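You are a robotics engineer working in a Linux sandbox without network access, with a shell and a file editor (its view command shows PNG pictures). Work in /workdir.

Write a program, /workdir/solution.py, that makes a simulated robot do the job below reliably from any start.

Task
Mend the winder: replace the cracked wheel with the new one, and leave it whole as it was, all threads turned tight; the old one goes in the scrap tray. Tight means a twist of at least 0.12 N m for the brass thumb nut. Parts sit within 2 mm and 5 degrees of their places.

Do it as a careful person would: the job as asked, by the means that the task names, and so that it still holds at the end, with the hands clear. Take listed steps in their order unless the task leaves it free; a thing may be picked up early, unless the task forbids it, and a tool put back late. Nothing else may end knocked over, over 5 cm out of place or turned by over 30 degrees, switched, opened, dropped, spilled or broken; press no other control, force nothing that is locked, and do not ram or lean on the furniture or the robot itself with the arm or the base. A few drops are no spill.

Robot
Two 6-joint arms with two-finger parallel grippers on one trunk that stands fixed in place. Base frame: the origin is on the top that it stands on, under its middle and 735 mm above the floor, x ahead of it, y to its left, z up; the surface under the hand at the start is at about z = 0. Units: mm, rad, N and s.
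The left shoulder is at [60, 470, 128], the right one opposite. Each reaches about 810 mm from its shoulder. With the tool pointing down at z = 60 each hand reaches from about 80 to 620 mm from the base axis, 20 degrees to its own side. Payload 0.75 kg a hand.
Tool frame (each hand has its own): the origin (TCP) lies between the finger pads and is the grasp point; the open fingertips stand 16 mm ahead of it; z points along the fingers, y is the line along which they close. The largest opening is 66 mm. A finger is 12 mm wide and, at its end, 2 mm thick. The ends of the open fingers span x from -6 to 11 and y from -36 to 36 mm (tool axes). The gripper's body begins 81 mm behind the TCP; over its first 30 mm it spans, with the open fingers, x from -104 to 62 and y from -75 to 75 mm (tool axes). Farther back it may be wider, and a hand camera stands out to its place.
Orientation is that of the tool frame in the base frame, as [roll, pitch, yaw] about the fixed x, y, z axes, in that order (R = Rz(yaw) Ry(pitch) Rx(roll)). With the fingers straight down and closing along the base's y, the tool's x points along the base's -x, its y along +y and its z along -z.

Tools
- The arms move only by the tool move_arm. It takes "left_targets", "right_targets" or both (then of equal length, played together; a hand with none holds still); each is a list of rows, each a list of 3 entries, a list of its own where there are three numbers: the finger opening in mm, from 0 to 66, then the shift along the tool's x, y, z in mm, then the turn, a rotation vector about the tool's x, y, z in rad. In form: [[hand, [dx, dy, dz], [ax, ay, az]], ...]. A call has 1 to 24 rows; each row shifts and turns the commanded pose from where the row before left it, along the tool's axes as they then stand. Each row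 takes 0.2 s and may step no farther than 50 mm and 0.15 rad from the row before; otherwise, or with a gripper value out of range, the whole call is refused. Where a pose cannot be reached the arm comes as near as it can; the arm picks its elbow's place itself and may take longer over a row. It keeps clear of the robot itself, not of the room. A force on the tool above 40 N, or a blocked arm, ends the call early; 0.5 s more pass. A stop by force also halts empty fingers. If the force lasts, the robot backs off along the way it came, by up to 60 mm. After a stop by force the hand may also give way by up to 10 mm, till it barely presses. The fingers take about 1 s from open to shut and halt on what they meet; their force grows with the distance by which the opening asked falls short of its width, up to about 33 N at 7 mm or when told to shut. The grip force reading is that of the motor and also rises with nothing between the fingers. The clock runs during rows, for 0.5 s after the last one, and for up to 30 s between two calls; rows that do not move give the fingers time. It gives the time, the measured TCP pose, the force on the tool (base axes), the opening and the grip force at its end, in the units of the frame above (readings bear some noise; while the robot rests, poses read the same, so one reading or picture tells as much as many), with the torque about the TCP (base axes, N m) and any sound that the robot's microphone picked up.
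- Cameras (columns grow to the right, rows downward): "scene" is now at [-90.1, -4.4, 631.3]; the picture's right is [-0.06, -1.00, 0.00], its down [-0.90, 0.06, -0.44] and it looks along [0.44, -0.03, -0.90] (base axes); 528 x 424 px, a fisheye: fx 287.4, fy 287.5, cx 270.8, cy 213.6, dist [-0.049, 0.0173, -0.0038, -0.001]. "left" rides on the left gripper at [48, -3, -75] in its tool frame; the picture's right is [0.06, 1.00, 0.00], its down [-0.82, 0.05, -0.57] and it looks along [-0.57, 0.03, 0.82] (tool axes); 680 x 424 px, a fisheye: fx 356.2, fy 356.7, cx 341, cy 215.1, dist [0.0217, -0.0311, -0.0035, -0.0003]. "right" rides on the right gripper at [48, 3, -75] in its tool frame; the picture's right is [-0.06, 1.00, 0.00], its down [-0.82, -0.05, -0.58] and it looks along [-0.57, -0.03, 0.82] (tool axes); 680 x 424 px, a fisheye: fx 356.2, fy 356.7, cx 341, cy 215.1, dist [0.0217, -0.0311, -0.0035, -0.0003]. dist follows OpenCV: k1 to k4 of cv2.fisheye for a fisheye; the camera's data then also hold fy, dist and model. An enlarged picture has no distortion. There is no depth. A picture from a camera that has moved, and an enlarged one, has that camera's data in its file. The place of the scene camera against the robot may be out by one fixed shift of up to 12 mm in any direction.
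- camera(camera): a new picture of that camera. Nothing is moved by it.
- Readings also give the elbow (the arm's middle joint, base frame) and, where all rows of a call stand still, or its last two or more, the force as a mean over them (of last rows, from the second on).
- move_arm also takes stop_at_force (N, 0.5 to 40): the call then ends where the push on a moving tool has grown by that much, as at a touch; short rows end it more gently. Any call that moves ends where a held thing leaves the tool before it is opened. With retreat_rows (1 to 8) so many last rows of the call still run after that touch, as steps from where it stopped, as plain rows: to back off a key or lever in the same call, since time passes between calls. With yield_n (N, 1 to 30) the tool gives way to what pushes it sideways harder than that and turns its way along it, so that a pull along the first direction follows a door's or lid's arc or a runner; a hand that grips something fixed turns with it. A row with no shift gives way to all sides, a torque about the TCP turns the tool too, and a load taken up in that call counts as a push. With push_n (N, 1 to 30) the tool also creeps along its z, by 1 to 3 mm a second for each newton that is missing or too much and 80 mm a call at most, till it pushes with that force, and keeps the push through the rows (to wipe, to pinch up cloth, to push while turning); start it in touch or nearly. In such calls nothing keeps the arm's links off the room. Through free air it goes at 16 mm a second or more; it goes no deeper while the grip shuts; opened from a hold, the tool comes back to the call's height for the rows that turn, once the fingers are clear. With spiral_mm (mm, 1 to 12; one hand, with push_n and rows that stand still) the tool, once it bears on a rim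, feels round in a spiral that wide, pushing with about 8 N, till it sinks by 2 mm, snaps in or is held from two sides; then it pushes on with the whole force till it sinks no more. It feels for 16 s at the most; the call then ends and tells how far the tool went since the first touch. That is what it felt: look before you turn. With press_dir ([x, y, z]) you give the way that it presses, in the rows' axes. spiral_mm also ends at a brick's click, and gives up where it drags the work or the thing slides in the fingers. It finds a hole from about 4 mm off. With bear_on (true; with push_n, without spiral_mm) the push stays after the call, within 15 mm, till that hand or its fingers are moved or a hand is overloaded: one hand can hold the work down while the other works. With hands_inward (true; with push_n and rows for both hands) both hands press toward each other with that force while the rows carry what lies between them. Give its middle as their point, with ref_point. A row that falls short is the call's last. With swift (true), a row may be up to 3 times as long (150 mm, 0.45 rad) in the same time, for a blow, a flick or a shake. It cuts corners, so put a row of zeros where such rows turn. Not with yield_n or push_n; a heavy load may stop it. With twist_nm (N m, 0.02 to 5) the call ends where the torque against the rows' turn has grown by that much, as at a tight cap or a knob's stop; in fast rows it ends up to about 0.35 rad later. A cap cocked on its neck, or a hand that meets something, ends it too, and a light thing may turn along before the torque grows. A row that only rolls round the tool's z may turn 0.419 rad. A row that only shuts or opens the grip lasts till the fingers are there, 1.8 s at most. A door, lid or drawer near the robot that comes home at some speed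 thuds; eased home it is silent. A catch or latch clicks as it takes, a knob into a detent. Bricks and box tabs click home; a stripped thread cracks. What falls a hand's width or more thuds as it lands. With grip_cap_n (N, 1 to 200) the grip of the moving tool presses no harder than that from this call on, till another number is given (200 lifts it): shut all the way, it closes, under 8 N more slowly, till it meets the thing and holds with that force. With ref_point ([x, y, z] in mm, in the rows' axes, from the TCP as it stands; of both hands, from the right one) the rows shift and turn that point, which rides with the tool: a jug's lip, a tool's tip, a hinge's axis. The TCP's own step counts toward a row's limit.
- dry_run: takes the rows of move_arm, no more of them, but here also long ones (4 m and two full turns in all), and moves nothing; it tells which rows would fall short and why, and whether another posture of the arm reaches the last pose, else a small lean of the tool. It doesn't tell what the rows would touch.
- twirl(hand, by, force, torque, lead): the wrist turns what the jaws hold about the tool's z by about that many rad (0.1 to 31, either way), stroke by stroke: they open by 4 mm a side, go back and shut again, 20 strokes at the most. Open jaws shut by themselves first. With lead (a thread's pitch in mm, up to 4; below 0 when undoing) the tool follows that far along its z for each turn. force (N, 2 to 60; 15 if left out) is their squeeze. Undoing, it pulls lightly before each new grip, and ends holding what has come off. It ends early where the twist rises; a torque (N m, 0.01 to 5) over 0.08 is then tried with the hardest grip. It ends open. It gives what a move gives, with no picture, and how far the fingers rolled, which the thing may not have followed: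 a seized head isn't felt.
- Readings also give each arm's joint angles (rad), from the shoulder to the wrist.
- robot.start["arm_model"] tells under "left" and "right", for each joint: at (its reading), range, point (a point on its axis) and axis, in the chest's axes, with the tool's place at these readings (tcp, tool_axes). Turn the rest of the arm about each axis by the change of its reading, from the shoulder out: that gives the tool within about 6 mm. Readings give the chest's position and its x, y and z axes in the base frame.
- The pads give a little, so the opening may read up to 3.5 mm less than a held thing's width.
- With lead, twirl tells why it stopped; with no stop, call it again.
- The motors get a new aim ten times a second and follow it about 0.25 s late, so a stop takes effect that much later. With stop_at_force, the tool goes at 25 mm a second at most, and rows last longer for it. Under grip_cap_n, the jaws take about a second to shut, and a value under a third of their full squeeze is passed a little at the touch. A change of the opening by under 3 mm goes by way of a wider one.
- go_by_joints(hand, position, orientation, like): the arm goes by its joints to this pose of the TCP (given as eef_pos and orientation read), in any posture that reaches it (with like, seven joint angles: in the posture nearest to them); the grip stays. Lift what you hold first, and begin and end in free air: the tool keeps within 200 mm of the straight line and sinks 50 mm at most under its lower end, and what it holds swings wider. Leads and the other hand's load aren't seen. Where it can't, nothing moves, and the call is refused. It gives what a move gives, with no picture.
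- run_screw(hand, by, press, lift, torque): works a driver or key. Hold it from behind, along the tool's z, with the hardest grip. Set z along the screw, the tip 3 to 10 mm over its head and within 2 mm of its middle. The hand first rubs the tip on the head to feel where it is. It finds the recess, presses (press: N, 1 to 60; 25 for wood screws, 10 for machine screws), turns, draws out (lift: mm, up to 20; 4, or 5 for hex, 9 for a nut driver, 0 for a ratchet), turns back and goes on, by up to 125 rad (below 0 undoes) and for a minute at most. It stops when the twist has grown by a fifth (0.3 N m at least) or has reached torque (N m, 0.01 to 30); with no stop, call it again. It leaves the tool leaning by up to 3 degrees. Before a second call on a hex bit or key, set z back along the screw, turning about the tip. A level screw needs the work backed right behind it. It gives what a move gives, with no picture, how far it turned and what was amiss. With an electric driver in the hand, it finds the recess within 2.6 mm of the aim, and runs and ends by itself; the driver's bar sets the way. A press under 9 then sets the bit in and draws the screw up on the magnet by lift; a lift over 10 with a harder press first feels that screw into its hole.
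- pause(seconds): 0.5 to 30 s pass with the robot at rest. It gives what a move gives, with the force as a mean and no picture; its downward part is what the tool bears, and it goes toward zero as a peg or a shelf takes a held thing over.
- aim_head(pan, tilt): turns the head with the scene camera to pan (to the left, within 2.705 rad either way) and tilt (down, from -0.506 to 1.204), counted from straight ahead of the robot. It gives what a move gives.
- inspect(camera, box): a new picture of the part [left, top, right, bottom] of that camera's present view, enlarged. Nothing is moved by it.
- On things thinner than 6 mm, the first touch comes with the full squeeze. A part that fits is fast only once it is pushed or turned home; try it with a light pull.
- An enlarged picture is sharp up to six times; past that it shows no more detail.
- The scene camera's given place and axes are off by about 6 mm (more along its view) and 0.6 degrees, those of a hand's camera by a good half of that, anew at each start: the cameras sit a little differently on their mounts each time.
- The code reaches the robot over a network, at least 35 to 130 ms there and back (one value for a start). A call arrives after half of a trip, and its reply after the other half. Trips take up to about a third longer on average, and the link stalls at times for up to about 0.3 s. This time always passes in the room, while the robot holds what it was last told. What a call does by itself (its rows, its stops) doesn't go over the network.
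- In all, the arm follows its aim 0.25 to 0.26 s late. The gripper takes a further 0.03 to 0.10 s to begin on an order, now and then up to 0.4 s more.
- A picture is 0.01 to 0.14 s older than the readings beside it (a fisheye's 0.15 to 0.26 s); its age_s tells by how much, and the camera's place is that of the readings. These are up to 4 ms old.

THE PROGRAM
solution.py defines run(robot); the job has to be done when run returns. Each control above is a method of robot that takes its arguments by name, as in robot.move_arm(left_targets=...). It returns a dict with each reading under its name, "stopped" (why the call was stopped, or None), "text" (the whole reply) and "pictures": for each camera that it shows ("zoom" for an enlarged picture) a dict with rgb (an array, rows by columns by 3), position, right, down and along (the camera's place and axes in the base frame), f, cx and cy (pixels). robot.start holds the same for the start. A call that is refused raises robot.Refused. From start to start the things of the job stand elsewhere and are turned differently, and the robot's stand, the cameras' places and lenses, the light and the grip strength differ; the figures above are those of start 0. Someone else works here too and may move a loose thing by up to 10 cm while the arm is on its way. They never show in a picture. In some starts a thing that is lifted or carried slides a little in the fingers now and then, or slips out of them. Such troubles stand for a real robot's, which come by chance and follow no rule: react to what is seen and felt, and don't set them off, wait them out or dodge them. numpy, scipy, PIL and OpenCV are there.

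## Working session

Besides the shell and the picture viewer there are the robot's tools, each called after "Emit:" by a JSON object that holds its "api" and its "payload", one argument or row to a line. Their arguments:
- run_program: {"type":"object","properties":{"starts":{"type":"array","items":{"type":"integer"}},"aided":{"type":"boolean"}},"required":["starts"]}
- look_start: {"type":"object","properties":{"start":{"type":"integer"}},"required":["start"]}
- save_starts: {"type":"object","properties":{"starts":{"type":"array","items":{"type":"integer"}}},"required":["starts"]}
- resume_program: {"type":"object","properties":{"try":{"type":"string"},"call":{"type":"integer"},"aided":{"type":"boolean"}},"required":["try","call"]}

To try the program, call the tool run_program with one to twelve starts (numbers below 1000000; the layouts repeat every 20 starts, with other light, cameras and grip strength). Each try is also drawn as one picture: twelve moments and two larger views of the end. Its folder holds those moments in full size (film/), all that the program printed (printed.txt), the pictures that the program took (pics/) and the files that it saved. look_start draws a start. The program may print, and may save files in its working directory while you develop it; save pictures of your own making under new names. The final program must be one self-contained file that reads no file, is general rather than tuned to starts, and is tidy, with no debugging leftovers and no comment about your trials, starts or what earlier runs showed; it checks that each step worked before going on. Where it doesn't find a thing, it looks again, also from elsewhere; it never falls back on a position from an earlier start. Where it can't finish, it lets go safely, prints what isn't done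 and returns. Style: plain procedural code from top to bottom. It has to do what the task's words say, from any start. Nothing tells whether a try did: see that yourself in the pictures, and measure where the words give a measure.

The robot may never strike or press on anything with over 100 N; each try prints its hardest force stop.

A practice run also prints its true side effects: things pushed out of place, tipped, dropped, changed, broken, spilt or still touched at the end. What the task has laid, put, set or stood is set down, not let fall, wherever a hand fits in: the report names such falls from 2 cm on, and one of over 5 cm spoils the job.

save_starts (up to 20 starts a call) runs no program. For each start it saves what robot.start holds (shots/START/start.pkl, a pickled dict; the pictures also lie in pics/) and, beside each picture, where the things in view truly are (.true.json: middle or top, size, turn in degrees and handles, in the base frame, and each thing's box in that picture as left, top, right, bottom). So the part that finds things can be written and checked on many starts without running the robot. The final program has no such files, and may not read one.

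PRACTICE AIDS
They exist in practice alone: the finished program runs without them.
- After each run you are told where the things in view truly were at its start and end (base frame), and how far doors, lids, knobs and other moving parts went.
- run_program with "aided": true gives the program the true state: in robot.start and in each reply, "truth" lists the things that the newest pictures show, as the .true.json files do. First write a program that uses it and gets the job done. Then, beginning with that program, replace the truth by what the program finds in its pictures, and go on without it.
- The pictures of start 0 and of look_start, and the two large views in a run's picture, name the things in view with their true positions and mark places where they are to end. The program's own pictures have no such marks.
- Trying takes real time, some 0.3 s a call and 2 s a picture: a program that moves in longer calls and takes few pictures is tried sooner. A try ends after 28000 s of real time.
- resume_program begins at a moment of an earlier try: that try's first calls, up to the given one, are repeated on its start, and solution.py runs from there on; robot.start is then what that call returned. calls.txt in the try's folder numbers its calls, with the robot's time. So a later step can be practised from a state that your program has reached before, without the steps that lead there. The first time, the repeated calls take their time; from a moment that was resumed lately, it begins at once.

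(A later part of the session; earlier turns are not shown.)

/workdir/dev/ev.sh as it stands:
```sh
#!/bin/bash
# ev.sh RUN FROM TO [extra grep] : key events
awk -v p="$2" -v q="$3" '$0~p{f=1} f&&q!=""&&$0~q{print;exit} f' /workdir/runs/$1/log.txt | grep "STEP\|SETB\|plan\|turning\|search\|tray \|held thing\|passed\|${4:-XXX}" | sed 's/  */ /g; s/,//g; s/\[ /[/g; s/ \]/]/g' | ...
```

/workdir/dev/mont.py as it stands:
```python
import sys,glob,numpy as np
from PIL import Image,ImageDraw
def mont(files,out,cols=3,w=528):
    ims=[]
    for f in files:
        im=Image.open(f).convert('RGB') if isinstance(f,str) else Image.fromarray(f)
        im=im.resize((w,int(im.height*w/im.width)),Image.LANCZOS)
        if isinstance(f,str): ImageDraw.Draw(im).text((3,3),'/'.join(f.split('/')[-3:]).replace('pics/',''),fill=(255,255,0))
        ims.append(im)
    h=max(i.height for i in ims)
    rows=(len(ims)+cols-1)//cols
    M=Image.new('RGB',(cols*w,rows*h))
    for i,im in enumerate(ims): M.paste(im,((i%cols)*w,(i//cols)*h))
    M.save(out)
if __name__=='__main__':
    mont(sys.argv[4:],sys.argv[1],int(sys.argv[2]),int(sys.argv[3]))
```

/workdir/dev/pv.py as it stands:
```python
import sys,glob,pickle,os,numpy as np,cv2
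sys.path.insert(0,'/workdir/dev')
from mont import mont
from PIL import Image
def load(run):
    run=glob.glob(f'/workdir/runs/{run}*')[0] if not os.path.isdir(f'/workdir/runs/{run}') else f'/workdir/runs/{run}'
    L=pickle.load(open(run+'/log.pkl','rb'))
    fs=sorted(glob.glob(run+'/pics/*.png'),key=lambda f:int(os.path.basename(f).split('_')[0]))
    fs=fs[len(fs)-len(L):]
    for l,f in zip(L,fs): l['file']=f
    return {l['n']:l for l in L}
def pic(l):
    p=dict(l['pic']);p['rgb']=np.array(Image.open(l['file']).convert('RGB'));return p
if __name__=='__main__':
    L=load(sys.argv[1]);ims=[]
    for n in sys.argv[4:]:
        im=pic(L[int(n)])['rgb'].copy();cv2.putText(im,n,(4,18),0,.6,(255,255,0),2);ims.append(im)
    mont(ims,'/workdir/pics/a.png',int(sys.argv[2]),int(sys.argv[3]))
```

Emit:
{"api": "run_program", "payload": {
  "starts": [104,111,102,116,115,118,106,109],
  "aided": true
}}

```text
start 104: the program ran to its end; ended at 724 s after 623 calls; force stops 0; side effects: none; picture: runs/020_start104/film.png
truly, at the start (base frame, mm): bench winder middle [303.0, 16.0, 51.0], turned -56.0 degrees; new wheel middle [361.0, 215.0, 13.0], turned -109.0 degrees; brass thumb nut middle [294.0, 16.0, 81.0], turned -56.0 degrees; cracked wheel middle [294.0, 16.0, 66.0], turned -56.0 degrees; scrap top [301.0, -182.0, 10.0], turned -91.0 degrees; winder project board middle [299.0, -7.0, 3.0], turned -91.0 degrees; scrap tray middle [301.0, -182.0, 18.0], turned -91.0 degrees; winder leaflet middle [559.0, 7.0, 133.0], turned -90.0 degrees
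truly, at the end (base frame, mm): bench winder middle [303.0, 17.0, 51.0], turned -56.0 degrees; new wheel middle [294.0, 16.0, 66.0], turned -51.0 degrees; brass thumb nut middle [293.0, 16.0, 87.0], turned -11.0 degrees; cracked wheel middle [298.0, -182.0, 17.0], turned -96.0 degrees; scrap top [301.0, -183.0, 10.0], turned -91.0 degrees; scrap tray middle [301.0, -183.0, 18.0], turned -91.0 degrees; winder leaflet middle [559.0, 7.0, 133.0], turned -90.0 degrees; winder project board middle [299.0, -7.0, 3.0], turned -91.0 degrees

start 111: the program ran to its end; ended at 376 s after 300 calls; force stops 0; side effects: none; picture: runs/020_start111/film.png
truly, at the start (base frame, mm): bench winder middle [274.0, 69.0, 51.0], turned -108.0 degrees; new wheel middle [353.0, 243.0, 13.0], turned 169.0 degrees; brass thumb nut middle [268.0, 76.0, 81.0], turned -108.0 degrees; cracked wheel middle [268.0, 76.0, 66.0], turned -108.0 degrees; scrap top [317.0, -108.0, 10.0], turned -89.0 degrees; scrap tray middle [317.0, -108.0, 18.0], turned -89.0 degrees; winder project board middle [308.0, 67.0, 3.0], turned -89.0 degrees; winder leaflet middle [589.0, 82.0, 133.0], turned -93.0 degrees
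truly, at the end (base frame, mm): bench winder middle [274.0, 69.0, 51.0], turned -107.0 degrees; new wheel middle [353.0, 243.0, 13.0], turned 169.0 degrees; brass thumb nut middle [208.0, 258.0, 19.0], turned -180.0 degrees; cracked wheel middle [268.0, 76.0, 66.0], turned -108.0 degrees; scrap top [317.0, -108.0, 10.0], turned -89.0 degrees; scrap tray middle [317.0, -108.0, 18.0], turned -89.0 degrees; winder project board middle [308.0, 67.0, 3.0], turned -89.0 degrees; winder leaflet middle [589.0, 82.0, 133.0], turned -93.0 degrees
Not done: put_nut_aside

start 102: the program ran to its end; ended at 433 s after 314 calls; force stops 0; side effects: none; picture: runs/020_start102/film.png
truly, at the start (base frame, mm): bench winder middle [218.0, -11.0, 51.0], turned -118.0 degrees; new wheel middle [195.0, 179.0, 13.0], turned -36.0 degrees; brass thumb nut middle [214.0, -3.0, 81.0], turned -118.0 degrees; cracked wheel middle [214.0, -3.0, 66.0], turned -118.0 degrees; scrap top [240.0, -197.0, 10.0], turned -97.0 degrees; scrap tray middle [240.0, -197.0, 18.0], turned -97.0 degrees; winder project board middle [255.0, -23.0, 3.0], turned -97.0 degrees; winder leaflet middle [543.0, -78.0, 133.0], turned -90.0 degrees
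truly, at the end (base frame, mm): bench winder middle [218.0, -11.0, 51.0], turned -118.0 degrees; new wheel middle [195.0, 179.0, 13.0], turned -36.0 degrees; brass thumb nut middle [245.0, 86.0, 13.0], turned -168.0 degrees; cracked wheel middle [213.0, -3.0, 66.0], turned -118.0 degrees; scrap top [240.0, -197.0, 10.0], turned -97.0 degrees; scrap tray middle [240.0, -197.0, 18.0], turned -97.0 degrees; winder leaflet middle [543.0, -78.0, 133.0], turned -90.0 degrees; winder project board middle [255.0, -23.0, 3.0], turned -97.0 degrees
Not done: put_nut_aside

start 116: the program ran to its end; ended at 1038 s after 769 calls; force stops 0; side effects: none; picture: runs/020_start116/film.png
truly, at the start (base frame, mm): bench winder middle [368.0, 63.0, 51.0], turned -97.0 degrees; new wheel middle [244.0, 132.0, 13.0], turned -73.0 degrees; brass thumb nut middle [360.0, 69.0, 81.0], turned -97.0 degrees; cracked wheel middle [360.0, 69.0, 66.0], turned -97.0 degrees; scrap top [301.0, -146.0, 10.0], turned -95.0 degrees; scrap tray middle [301.0, -146.0, 18.0], turned -95.0 degrees; winder project board middle [312.0, 29.0, 3.0], turned -95.0 degrees; winder leaflet middle [597.0, -4.0, 133.0], turned -90.0 degrees
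truly, at the end (base frame, mm): bench winder middle [364.0, 65.0, 51.0], turned -96.0 degrees; new wheel middle [229.0, 220.0, 32.0], turned 180.0 degrees; brass thumb nut middle [342.0, 130.0, 62.0], turned -128.0 degrees; cracked wheel middle [298.0, -126.0, 27.0], turned -88.0 degrees; scrap top [301.0, -146.0, 10.0], turned -95.0 degrees; scrap tray middle [301.0, -146.0, 18.0], turned -95.0 degrees; winder project board middle [312.0, 29.0, 3.0], turned -95.0 degrees; winder leaflet middle [597.0, -4.0, 133.0], turned -90.0 degrees
NOTE 183 heard thud
Not done: fit_new_wheel

start 115: the program ran to its end; ended at 556 s after 487 calls; force stops 0; side effects: sw wheel worn was dropped, not set down; picture: runs/020_start115/film.png
truly, at the start (base frame, mm): bench winder middle [191.0, 75.0, 51.0], turned -98.0 degrees; new wheel middle [366.0, 104.0, 13.0], turned 97.0 degrees; brass thumb nut middle [184.0, 81.0, 81.0], turned -98.0 degrees; cracked wheel middle [184.0, 81.0, 66.0], turned -98.0 degrees; scrap top [253.0, -108.0, 10.0], turned -92.0 degrees; scrap tray middle [253.0, -108.0, 18.0], turned -92.0 degrees; winder leaflet middle [530.0, 64.0, 133.0], turned -89.0 degrees; winder project board middle [255.0, 68.0, 3.0], turned -92.0 degrees
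truly, at the end (base frame, mm): bench winder middle [191.0, 75.0, 51.0], turned -98.0 degrees; new wheel middle [184.0, 82.0, 66.0], turned 110.0 degrees; brass thumb nut middle [-90.0, -219.0, 13.0], turned 75.0 degrees; cracked wheel middle [239.0, -86.0, 27.0], turned -90.0 degrees; scrap top [253.0, -107.0, 10.0], turned -93.0 degrees; scrap tray middle [253.0, -107.0, 18.0], turned -93.0 degrees; winder leaflet middle [530.0, 64.0, 133.0], turned -89.0 degrees; winder project board middle [255.0, 68.0, 3.0], turned -92.0 degrees
NOTE 467 the right upper arm leant on something, up to 44 N 
NOTE 473 the right upper arm leant on something, up to 56 N 
NOTE 474 the right upper arm leant on something, up to 10 N 
NOTE 479 the right upper arm leant on something, up to 41 N 
NOTE 480 the right upper arm leant on something, up to 13 N 
NOTE 485 the right upper arm leant on something, up to 40 N 
Not done: put_nut_on
NOTE 486 the right upper arm leant on something, up to 5 N

start 118: the program ran to its end; ended at 921 s after 709 calls; force stops 0; side effects: none; picture: runs/020_start118/film.png
truly, at the start (base frame, mm): bench winder middle [211.0, -48.0, 51.0], turned -75.0 degrees; new wheel middle [168.0, 180.0, 13.0], turned -147.0 degrees; brass thumb nut middle [202.0, -45.0, 81.0], turned -75.0 degrees; cracked wheel middle [202.0, -45.0, 66.0], turned -75.0 degrees; scrap top [264.0, -206.0, 10.0], turned -88.0 degrees; winder project board middle [252.0, -31.0, 3.0], turned -88.0 degrees; scrap tray middle [264.0, -206.0, 18.0], turned -88.0 degrees; winder leaflet middle [530.0, -64.0, 133.0], turned -93.0 degrees
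truly, at the end (base frame, mm): bench winder middle [211.0, -47.0, 51.0], turned -75.0 degrees; new wheel middle [168.0, 180.0, 13.0], turned -147.0 degrees; brass thumb nut middle [165.0, 9.0, 62.0], turned -46.0 degrees; cracked wheel middle [241.0, -135.0, 32.0], turned 16.0 degrees; scrap top [264.0, -206.0, 10.0], turned -88.0 degrees; scrap tray middle [264.0, -206.0, 18.0], turned -88.0 degrees; winder leaflet middle [530.0, -64.0, 133.0], turned -93.0 degrees; winder project board middle [252.0, -31.0, 3.0], turned -88.0 degrees
Not done: scrap_old_wheel

start 106: the program ran to its end; ended at 391 s after 291 calls; force stops 0; side effects: none; picture: runs/020_start106/film.png
truly, at the start (base frame, mm): bench winder middle [285.0, -11.0, 51.0], turned -65.0 degrees; new wheel middle [303.0, 169.0, 13.0], turned 129.0 degrees; brass thumb nut middle [276.0, -10.0, 81.0], turned -65.0 degrees; cracked wheel middle [276.0, -10.0, 66.0], turned -65.0 degrees; scrap top [270.0, -216.0, 10.0], turned -84.0 degrees; scrap tray middle [270.0, -216.0, 18.0], turned -84.0 degrees; winder leaflet middle [534.0, -98.0, 133.0], turned -88.0 degrees; winder project board middle [247.0, -43.0, 3.0], turned -84.0 degrees
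truly, at the end (base frame, mm): bench winder middle [283.0, -10.0, 51.0], turned -66.0 degrees; new wheel middle [303.0, 169.0, 13.0], turned 129.0 degrees; brass thumb nut middle [194.0, 156.0, 19.0], turned -141.0 degrees; cracked wheel middle [274.0, -9.0, 66.0], turned -66.0 degrees; scrap top [270.0, -216.0, 10.0], turned -84.0 degrees; scrap tray middle [270.0, -216.0, 18.0], turned -84.0 degrees; winder leaflet middle [534.0, -98.0, 133.0], turned -88.0 degrees; winder project board middle [247.0, -43.0, 3.0], turned -84.0 degrees
Not done: put_nut_aside

start 109: the program ran to its end; ended at 1062 s after 851 calls; force stops 0; side effects: none; picture: runs/020_start109/film.png
truly, at the start (base frame, mm): bench winder middle [211.0, 60.0, 51.0], turned -90.0 degrees; new wheel middle [334.0, -22.0, 13.0], turned -105.0 degrees; brass thumb nut middle [203.0, 65.0, 81.0], turned -90.0 degrees; cracked wheel middle [203.0, 65.0, 66.0], turned -90.0 degrees; scrap top [268.0, -125.0, 10.0], turned -87.0 degrees; scrap tray middle [268.0, -125.0, 18.0], turned -87.0 degrees; winder project board middle [255.0, 49.0, 3.0], turned -87.0 degrees; winder leaflet middle [538.0, 26.0, 133.0], turned -91.0 degrees
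truly, at the end (base frame, mm): bench winder middle [223.0, 61.0, 51.0], turned -99.0 degrees; new wheel middle [216.0, 67.0, 66.0], turned 146.0 degrees; brass thumb nut middle [216.0, 67.0, 87.0], turned -41.0 degrees; cracked wheel middle [256.0, -118.0, 28.0], turned 56.0 degrees; scrap top [278.0, -141.0, 10.0], turned -87.0 degrees; scrap tray middle [278.0, -141.0, 18.0], turned -87.0 degrees; winder project board middle [255.0, 49.0, 3.0], turned -87.0 degrees; winder leaflet middle [538.0, 26.0, 133.0], turned -91.0 degrees
NOTE 163 heard thud
```

```bash
cd /workdir; python dev/drops.py 020
```

```text
020_start102 [nut] 
   #122 thu [-44, -35, 62] t180: TURN EDGE 
   #235 thu [-93, -14, 13] t0: EDGE fingers missed nut; EDGE fingers missed nut; EDGE nut not expected;x3
020_start104 [nut] 
   #141 thu [-53, -17, 62] t0: [old] 
   #213 cra [25, -22, 73] t30: 
   #246 cra [82, -68, 29] t50: [new] 
   #319 new [-15, 28, 64] t5: 
   #345 new [42, 36, 81] t90: EDGE new not expected; [nut] 
   #479 thu [-48, -19, 62] t0: 
   #510 thu [-34, -19, 66] t37: fingers missed nut;
020_start106 [nut] 
   #140 thu [-54, -102, 13] t180: TURN EDGE nut not expected; EDGE nut not expected; EDGE nut not expected; EDGE nut not expected; EDGE nut not expected; EDGE nut not expected;
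020_start109 [nut] 
   #134 thu [5, -106, 7] t0: 
   #165 thu [1, -99, 10] t164: TURN EDGE [old] 
   #361 cra [139, 33, 31] t125: 
   #401 cra [183, 57, 28] t152: [new] 
   #433 new [14, 26, 70] t21: [nut] 
   #542 thu [-45, -68, 19] t90: EDGE 
   #616 thu [-44, 39, 62] t180: TURN EDGE fingers missed nut; EDGE TURN EDGE
020_start111 [nut] 
   #150 thu [-48, -43, 62] t172: TURN nut not expected;x5 EDGE nut not expected;
020_start115 [nut] 
   #120 thu [-56, -19, 62] t0: [old] 
   #189 cra [142, 68, 34] t53: 
   #263 cra [158, 78, 27] t25: [new] 
   #291 new [-14, 55, 62] t0: 
   #315 new [-8, 43, 62] t0: [nut] 
   #402 thu [-49, -15, 62] t0: 
   #429 thu [-52, -15, 62] t0: 
   #459 thu [335, -229, 13] t90: stopped in row 10 (right hand): ar; stopped in row 11 (right hand): ar;x3
020_start116 [nut] 
   #120 thu [-43, -29, 68] t90: EDGE 
   #185 thu [118, -121, 13] t0: 
   #211 thu [120, -124, 13] t0: 
   #242 thu [83, -104, 13] t180: TURN EDGE [old] 
   #396 cra [166, -28, 29] t51: 
   #430 cra [202, -38, 27] t25: [new] 
   #459 new [-17, -88, 13] t180: TURN EDGE new not expected; EDGE new not expected; EDGE TURN EDGE new not expected; new not found;x3
020_start118 [nut] 
   #122 thu [-56, -17, 62] t0: [old] 
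   #189 cra [98, 13, 32] t90: EDGE fingers met something; EDGE fingers met something; EDGE fingers met something; EDGE fingers met something; EDGE fingers met something; EDGE fingers met something;
```

```bash
cd /workdir && dev/ev.sh 020_start102 '#235 ' '' 'fallen\|guess\|hover\|^see\|cam \(left\|right\)\|lay' 130 | head -50; echo; dev/ev.sh 020_start106 '#140 ' '#240 ' 'fallen\|guess\|hover\|^see\|cam \(left\|right\)\|lay' 130 | tail -32
```

```text
SETBACK test drop
CHECKPOINT 235 STEP put_nut_aside
search new wheel 0.38 [186. 176. 6.]
search thumb nut 0.19 [208. 72. 58.]
plan 0.56 left 0.00 81.17
 #244 cam left
hover [0.4 0.22 0.25]
 #246 cam left
fallen 1.69 86.49
 guess 86.49 [0.48 0.6 0.42]
see fallen True [-100.75 -23.7 77.83] 86.49 74.34
 #249 cam left
fallen 1.65 96.20
 guess 96.20 [0.52 0.48 0.2]
 guess 66.81 [0.52 0.89 0.57]
see fallen True [-100.32 -13.22 55.42] 96.20 71.68
SETBACK the fingers missed the thumb nut
CHECKPOINT 255 STEP put_nut_aside
search new wheel 0.39 [186. 176. 6.]
search thumb nut 0.19 [208. 72. 58.]
plan 0.56 left 0.00 81.23
 #264 cam left
hover [0.41 0.3 0.25]
 #266 cam left
fallen 1.72 87.30
 guess 87.30 [0.48 0.6 0.37]
see fallen True [-102.52 -23.94 79.62] 87.30 74.80
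 #269 cam left
fallen 1.79 85.60
 guess 85.60 [0.52 0.52 0.35]
 guess 79.76 [0.5 0.39 0.34]
 guess 0.00 [0.4 0.28 0.24]
see fallen False [-103.87 -14.27 65.52] 85.60 85.60
SETBACK the fingers missed the thumb nut
CHECKPOINT 276 STEP put_nut_aside
search new wheel 0.39 [186. 176. 6.]
search thumb nut 0.19 [208. 72. 58.]
plan 0.64 left 0.00 52.64
 #285 cam left
hover [0.4 0.15 0.14]
 #287 cam left
fallen 1.64 80.72
 guess 80.72 [0.52 0.43 0.3]
 guess 83.76 [0.5 0.33 0.25]
 guess 0.00 [0.4 0.19 0.15]
see fallen False [-100.36 -17.33 65.97] 80.72 80.72
 #292 cam left
fallen 1.45 97.84
SETBACK the thumb nut is not where it was expected
CHECKPOINT 292 STEP put_nut_aside

SETBACK the thumb nut is not where it was expected
CHECKPOINT 204 STEP put_nut_aside
search new wheel 0.30 [308. 172. 6.]
search thumb nut 0.16 [206. 154. 6.]
plan 0.54 left 0.00 113.68
 #214 cam left
hover [0.47 0.4 0.33]
 #216 cam left
fallen 2.97 80.25
 guess 80.25 [0.5 0.57 0.46]
 guess 104.89 [0.48 0.63 0.47]
 guess 0.00 [0.45 0.38 0.3]
see fallen False [-181.59 -2.57 17.1] 80.25 80.25
 #221 cam left
fallen 0.90 91.69
SETBACK the thumb nut is not where it was expected
CHECKPOINT 221 STEP put_nut_aside
search new wheel 0.31 [308. 172. 6.]
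search thumb nut 0.16 [206. 154. 6.]
plan 0.54 left 0.00 113.68
 #231 cam left
hover [0.46 0.42 0.3]
 #233 cam left
fallen 3.24 80.31
 guess 80.31 [0.49 0.63 0.48]
 guess 104.96 [0.5 0.65 0.54]
 guess 0.00 [0.45 0.33 0.34]
see fallen False [-181.84 -3.21 17.39] 80.31 80.31
 #238 cam left
fallen 0.62 91.84
SETBACK the thumb nut is not where it was expected
CHECKPOINT 238 STEP put_nut_aside
```

```bash
cd /workdir && cat > dev/pm.py <<'E'
import sys;sys.path.insert(0,'/workdir/dev')
from pv import *
# pm.py cols width RUN n n n RUN n n
ims=[]
for a in sys.argv[3:]:
    if '_' in a: L=load(a);r=a.split('start')[1];continue
    im=pic(L[int(a)])['rgb'].copy();cv2.putText(im,r+' #'+a,(4,24),0,.8,(255,255,0),2);ims.append(im)
mont(ims,'/workdir/pics/a.png',int(sys.argv[1]),int(sys.argv[2]))
E
grep -n "cam left\|cam right" runs/020_start111/log.txt | tail -12 | cut -c1-90; dev/ev.sh 020_start116 '#459 ' '' 'fallen\|cam \(left\|right\) n\|lay\|edge' 100 | grep -v "search\|STEP\|plan" | head -50; python dev/pm.py 3 480 020_start102 246 249 020_start106 216 221 020_start118 $(grep -A400 '#189 ' runs/020_start118/log.txt | grep "cam \(left\|right\)" | head -3 | tail -2 | sed 's/ *#//; s/ .*//')
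```

```text
310:  #233 cam left brass(208, 258, 19, -180, 90)
327:  #243 cam left
330:  #245 cam left
347:  #255 cam left
350:  #257 cam left
367:  #267 cam left
370:  #269 cam left
387:  #279 cam left
390:  #281 cam left
407:  #291 cam left
410:  #293 cam left
417:  #296 cam left
SETBACK test drop
turning 0.07 0.00 left [220. -27. 32.] 90.02 61
 #491 cam left new(271 98 19 -115 179)
 #498 cam left new(212 -19 72 0 90)
 #500 cam left new(213 -20 59 -1 90)
 #512 cam left new(215 -20 32 0 90)
fallen 2.23 82.36
see fallen False [104.88 -133.95 29.97] 82.36 82.36
edge
fallen 0.58 89.03
SETBACK the new wheel is not where it was expected
fallen 2.23 85.98
see fallen True [103.45 -134.85 31.35] 85.98 89.82
edge
fallen 0.56 85.89
SETBACK the new wheel is not where it was expected
fallen 1.99 86.12
see fallen True [103.29 -134.86 32.53] 86.12 89.83
edge
fallen 1.55 87.41
see fallen False [102.73 -134.8 35.26] 87.41 87.41
lay 1.00 0.66 [248.46 10.74 46.4]
turning 0.05 0.00 left [240.01 213. 32.] 90.05 62
 #630 cam left new(241 17 19 -127 179)
 #637 cam left new(231 220 65 -176 90)
 #639 cam left new(230 220 58 179 90)
 #651 cam left new(229 220 32 180 90)
fallen 2.17 85.28
see fallen False [-137.07 -141.2 32.16] 85.28 85.28
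edge
fallen 1.10 84.89
SETBACK the new wheel is not where it was expected
SETBACK the new wheel was not found
SETBACK the new wheel was not found
SETBACK the new wheel was not found
```

View /workdir/pics/a.png

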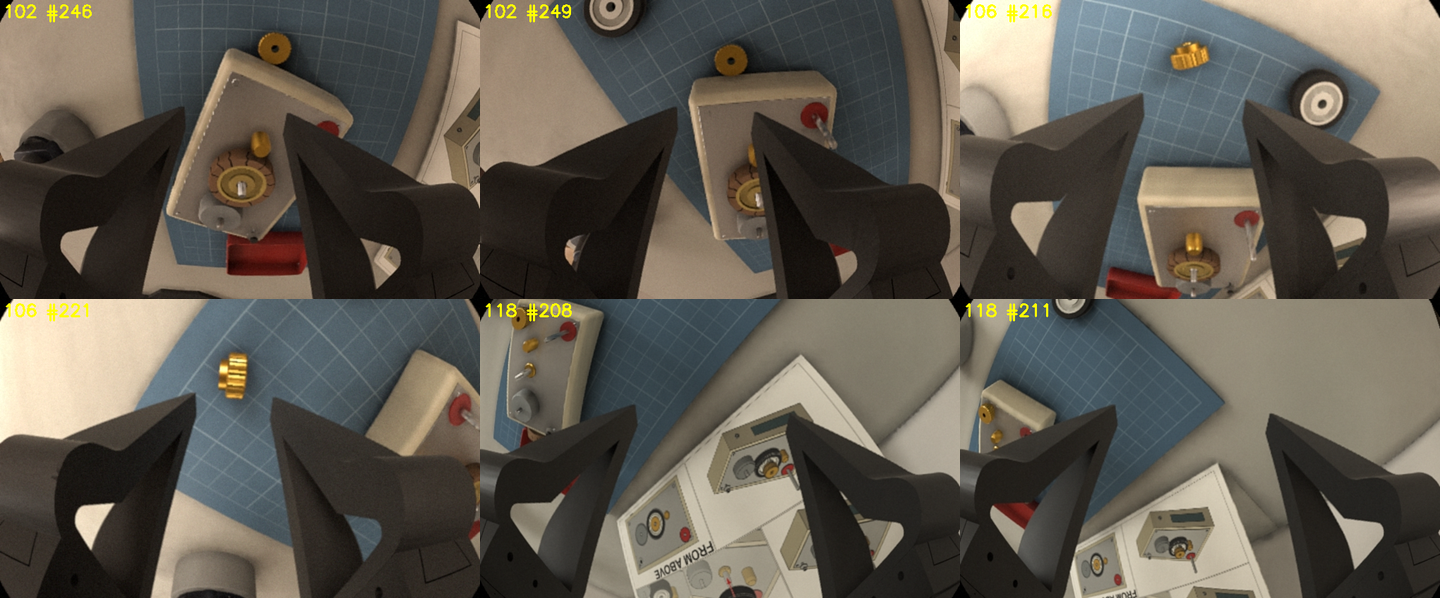

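```bash
cd /workdir && dev/ev.sh 020_start111 '#215 ' '#262 ' 'fallen\|guess\|hover\|^see\|cam \(left\|right\)\|lay' 100 | tail -24;  grep -B1 "^fallen" runs/020_start116/log.txt | grep "cam" | tail -8 | sed 's/ *#//; s/ .*//' | tr '\n' ' '; python dev/pm.py 3 480 020_start111 233 245 020_start116 $(grep -B1 "^fallen" runs/020_start116/log.txt | grep "cam" | tail -8 | sed 's/ *#//; s/ .*//' | sed -n '1p;2p;8p') $(grep "ins scene" runs/020_start116/log.txt | tail -3 | head -1| sed 's/ *#//; s/ .*//')
```

```text
 #217 cam left brass(205 256 60 168 102)
 #220 cam left brass(207 257 45 170 100)
 #233 cam left brass(208 258 19 -180 90)
fallen 0.00 1.53
SETBACK the thumb nut is not where it was expected
CHECKPOINT 233 STEP put_nut_aside
search new wheel 0.22 [366. 246. 6.]
search thumb nut 0.16 [226. 256. 6.]
plan 0.49 left 0.00 154.73
 #243 cam left
hover [0.33 0.35 0.31]
 #245 cam left
fallen 0.05 86.83
SETBACK the thumb nut is not where it was expected
CHECKPOINT 245 STEP put_nut_aside
search new wheel 0.21 [366. 246. 6.]
search thumb nut 0.16 [226. 256. 6.]
plan 0.49 left 0.00 91.70
 #255 cam left
hover [0.35 0.38 0.35]
 #257 cam left
fallen 0.82 80.26
SETBACK the thumb nut is not where it was expected
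CHECKPOINT 257 STEP put_nut_aside
512 514 546 548 580 582 651 653 
```

View /workdir/pics/a.png

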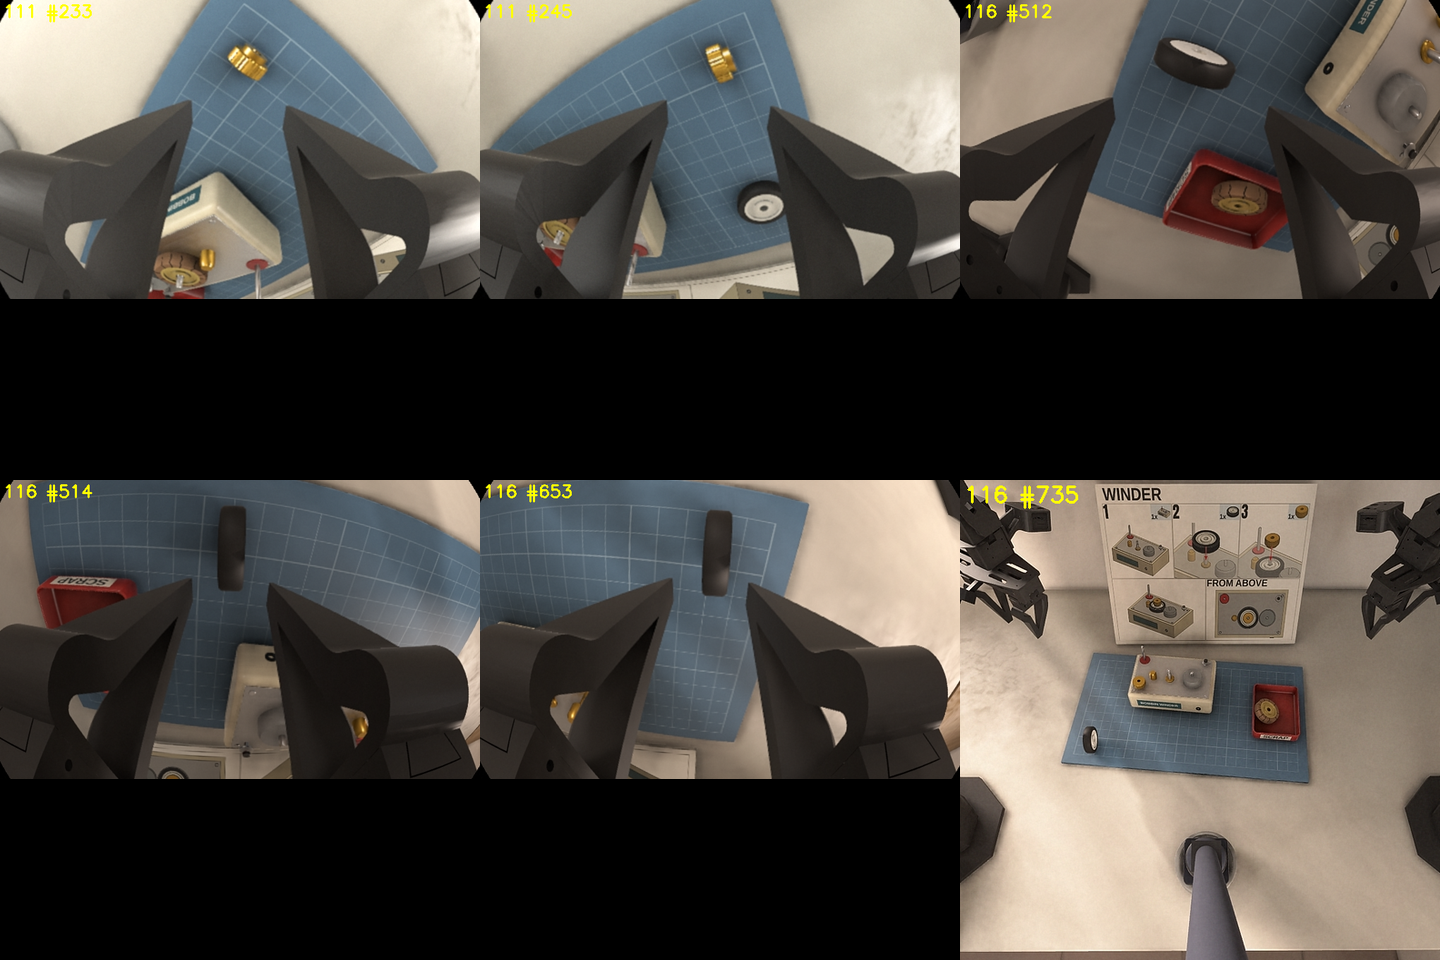

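```bash
cd /workdir && dev/ev.sh 020_start116 '#653 ' '#700 ' XXX 100 | head -16; dev/ev.sh 020_start118 '#189 ' '#260 ' 'fallen' 100 | head -20;  dev/ev.sh 020_start109 '#616 ' '' 'see fallen\|lay\|brass' 100 | grep -v "search\|plan" | head -40
```

```text
SETBACK the new wheel is not where it was expected
CHECKPOINT 654 STEP fit_new_wheel
search new wheel 0.01 [28. -10. 6.]
search new wheel 0.01 [28. -10. 6.]
search new wheel 0.01 [28. 4. 6.]
search new wheel 0.01 [-26. -22. 6.]
search new wheel 0.02 [328. -20. 58.]
search new wheel 0.03 [430. -156. 6.]
search new wheel 0.02 [514. 238. 6.]
search new wheel 0.03 [68. -26. 6.]
search new wheel 0.03 [520. 8. 6.]
search new wheel 0.03 [244. 276. 6.]
search new wheel 0.05 [238. 262. 6.]
search new wheel 0.02 [418. -20. 58.]
SETBACK the new wheel was not found
CHECKPOINT 695 STEP fit_new_wheel
SETBACK test drop
CHECKPOINT 189 STEP scrap_old_wheel
search new wheel 0.39 [172. 180. 6.]
search cracked wheel 0.02 [168. 18. 58.]
search cracked wheel 0.02 [170. 16. 58.]
search cracked wheel 0.02 [166. -2. 58.]
search cracked wheel 0.01 [186. -4. 58.]
search cracked wheel 0.04 [200. -2. 58.]
search cracked wheel 0.03 [176. 12. 58.]
search cracked wheel 0.02 [188. -12. 58.]
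search cracked wheel 0.01 [190. -2. 58.]
search cracked wheel 0.02 [172. -6. 58.]
search cracked wheel 0.19 [248. -132. 6.]
search cracked wheel 0.02 [168. 18. 58.]
search cracked wheel 0.02 [170. 16. 58.]
search cracked wheel 0.02 [164. 18. 58.]
search cracked wheel 0.01 [176. -6. 58.]
search cracked wheel 0.04 [198. -4. 58.]
search cracked wheel 0.03 [198. -8. 58.]
search cracked wheel 0.02 [188. -12. 58.]
 #616 cam scene new(216 67 66 146 0) brass(261 105 62 77 180)
SETBACK test drop
CHECKPOINT 616 STEP put_nut_on
turning 0.10 0.00 left [166.9 239.99 18.81] 179.94 62
 #652 cam left brass(261 105 71 77 180)
 #661 cam left brass(159 237 60 -104 100)
 #664 cam left brass(159 238 45 -104 100)
 #677 cam left brass(157 240 19 -92 90)
see fallen True [-168.6 -82.92 35.28] 87.90 93.20
see fallen True [-169.35 -83.13 43.6] 89.79 89.14
SETBACK the fingers missed the thumb nut
CHECKPOINT 686 STEP put_nut_on
see fallen False [-163.75 -78.93 17.46] 80.78 80.78
see fallen True [-167. -82.1 24.88] 89.33 88.02
lay 0.50 0.66 [269.76 201.87 30.76]
 #723 cam scene brass(263 203 13 -99 180)
turning 0.03 0.00 left [166.9 239.99 18.81] 179.94 49
 #752 cam left brass(263 204 20 -99 179)
 #760 cam left brass(160 238 59 -88 100)
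 #761 ins left brass(161 238 59 -88 100)
 #763 cam left brass(159 238 46 -88 100)
 #775 cam left brass(156 240 19 -90 90)
see fallen True [-166.61 -82.58 36.3] 88.13 92.86
see fallen True [-167.7 -82.88 24.11] 89.67 89.04
lay 0.50 0.66 [152.49 173.48 30.76]
 #801 cam scene brass(154 175 13 -91 0)
 #822 cam left brass(152 179 22 -91 1)
 #827 cam left brass(215 66 101 -42 1)
 #830 ins left brass(215 66 101 -41 1)
 #837 cam left brass(215 67 96 -41 1)
 #841 cam left brass(214 67 92 -41 0)
 #845 cam left brass(215 67 88 -41 0)
```

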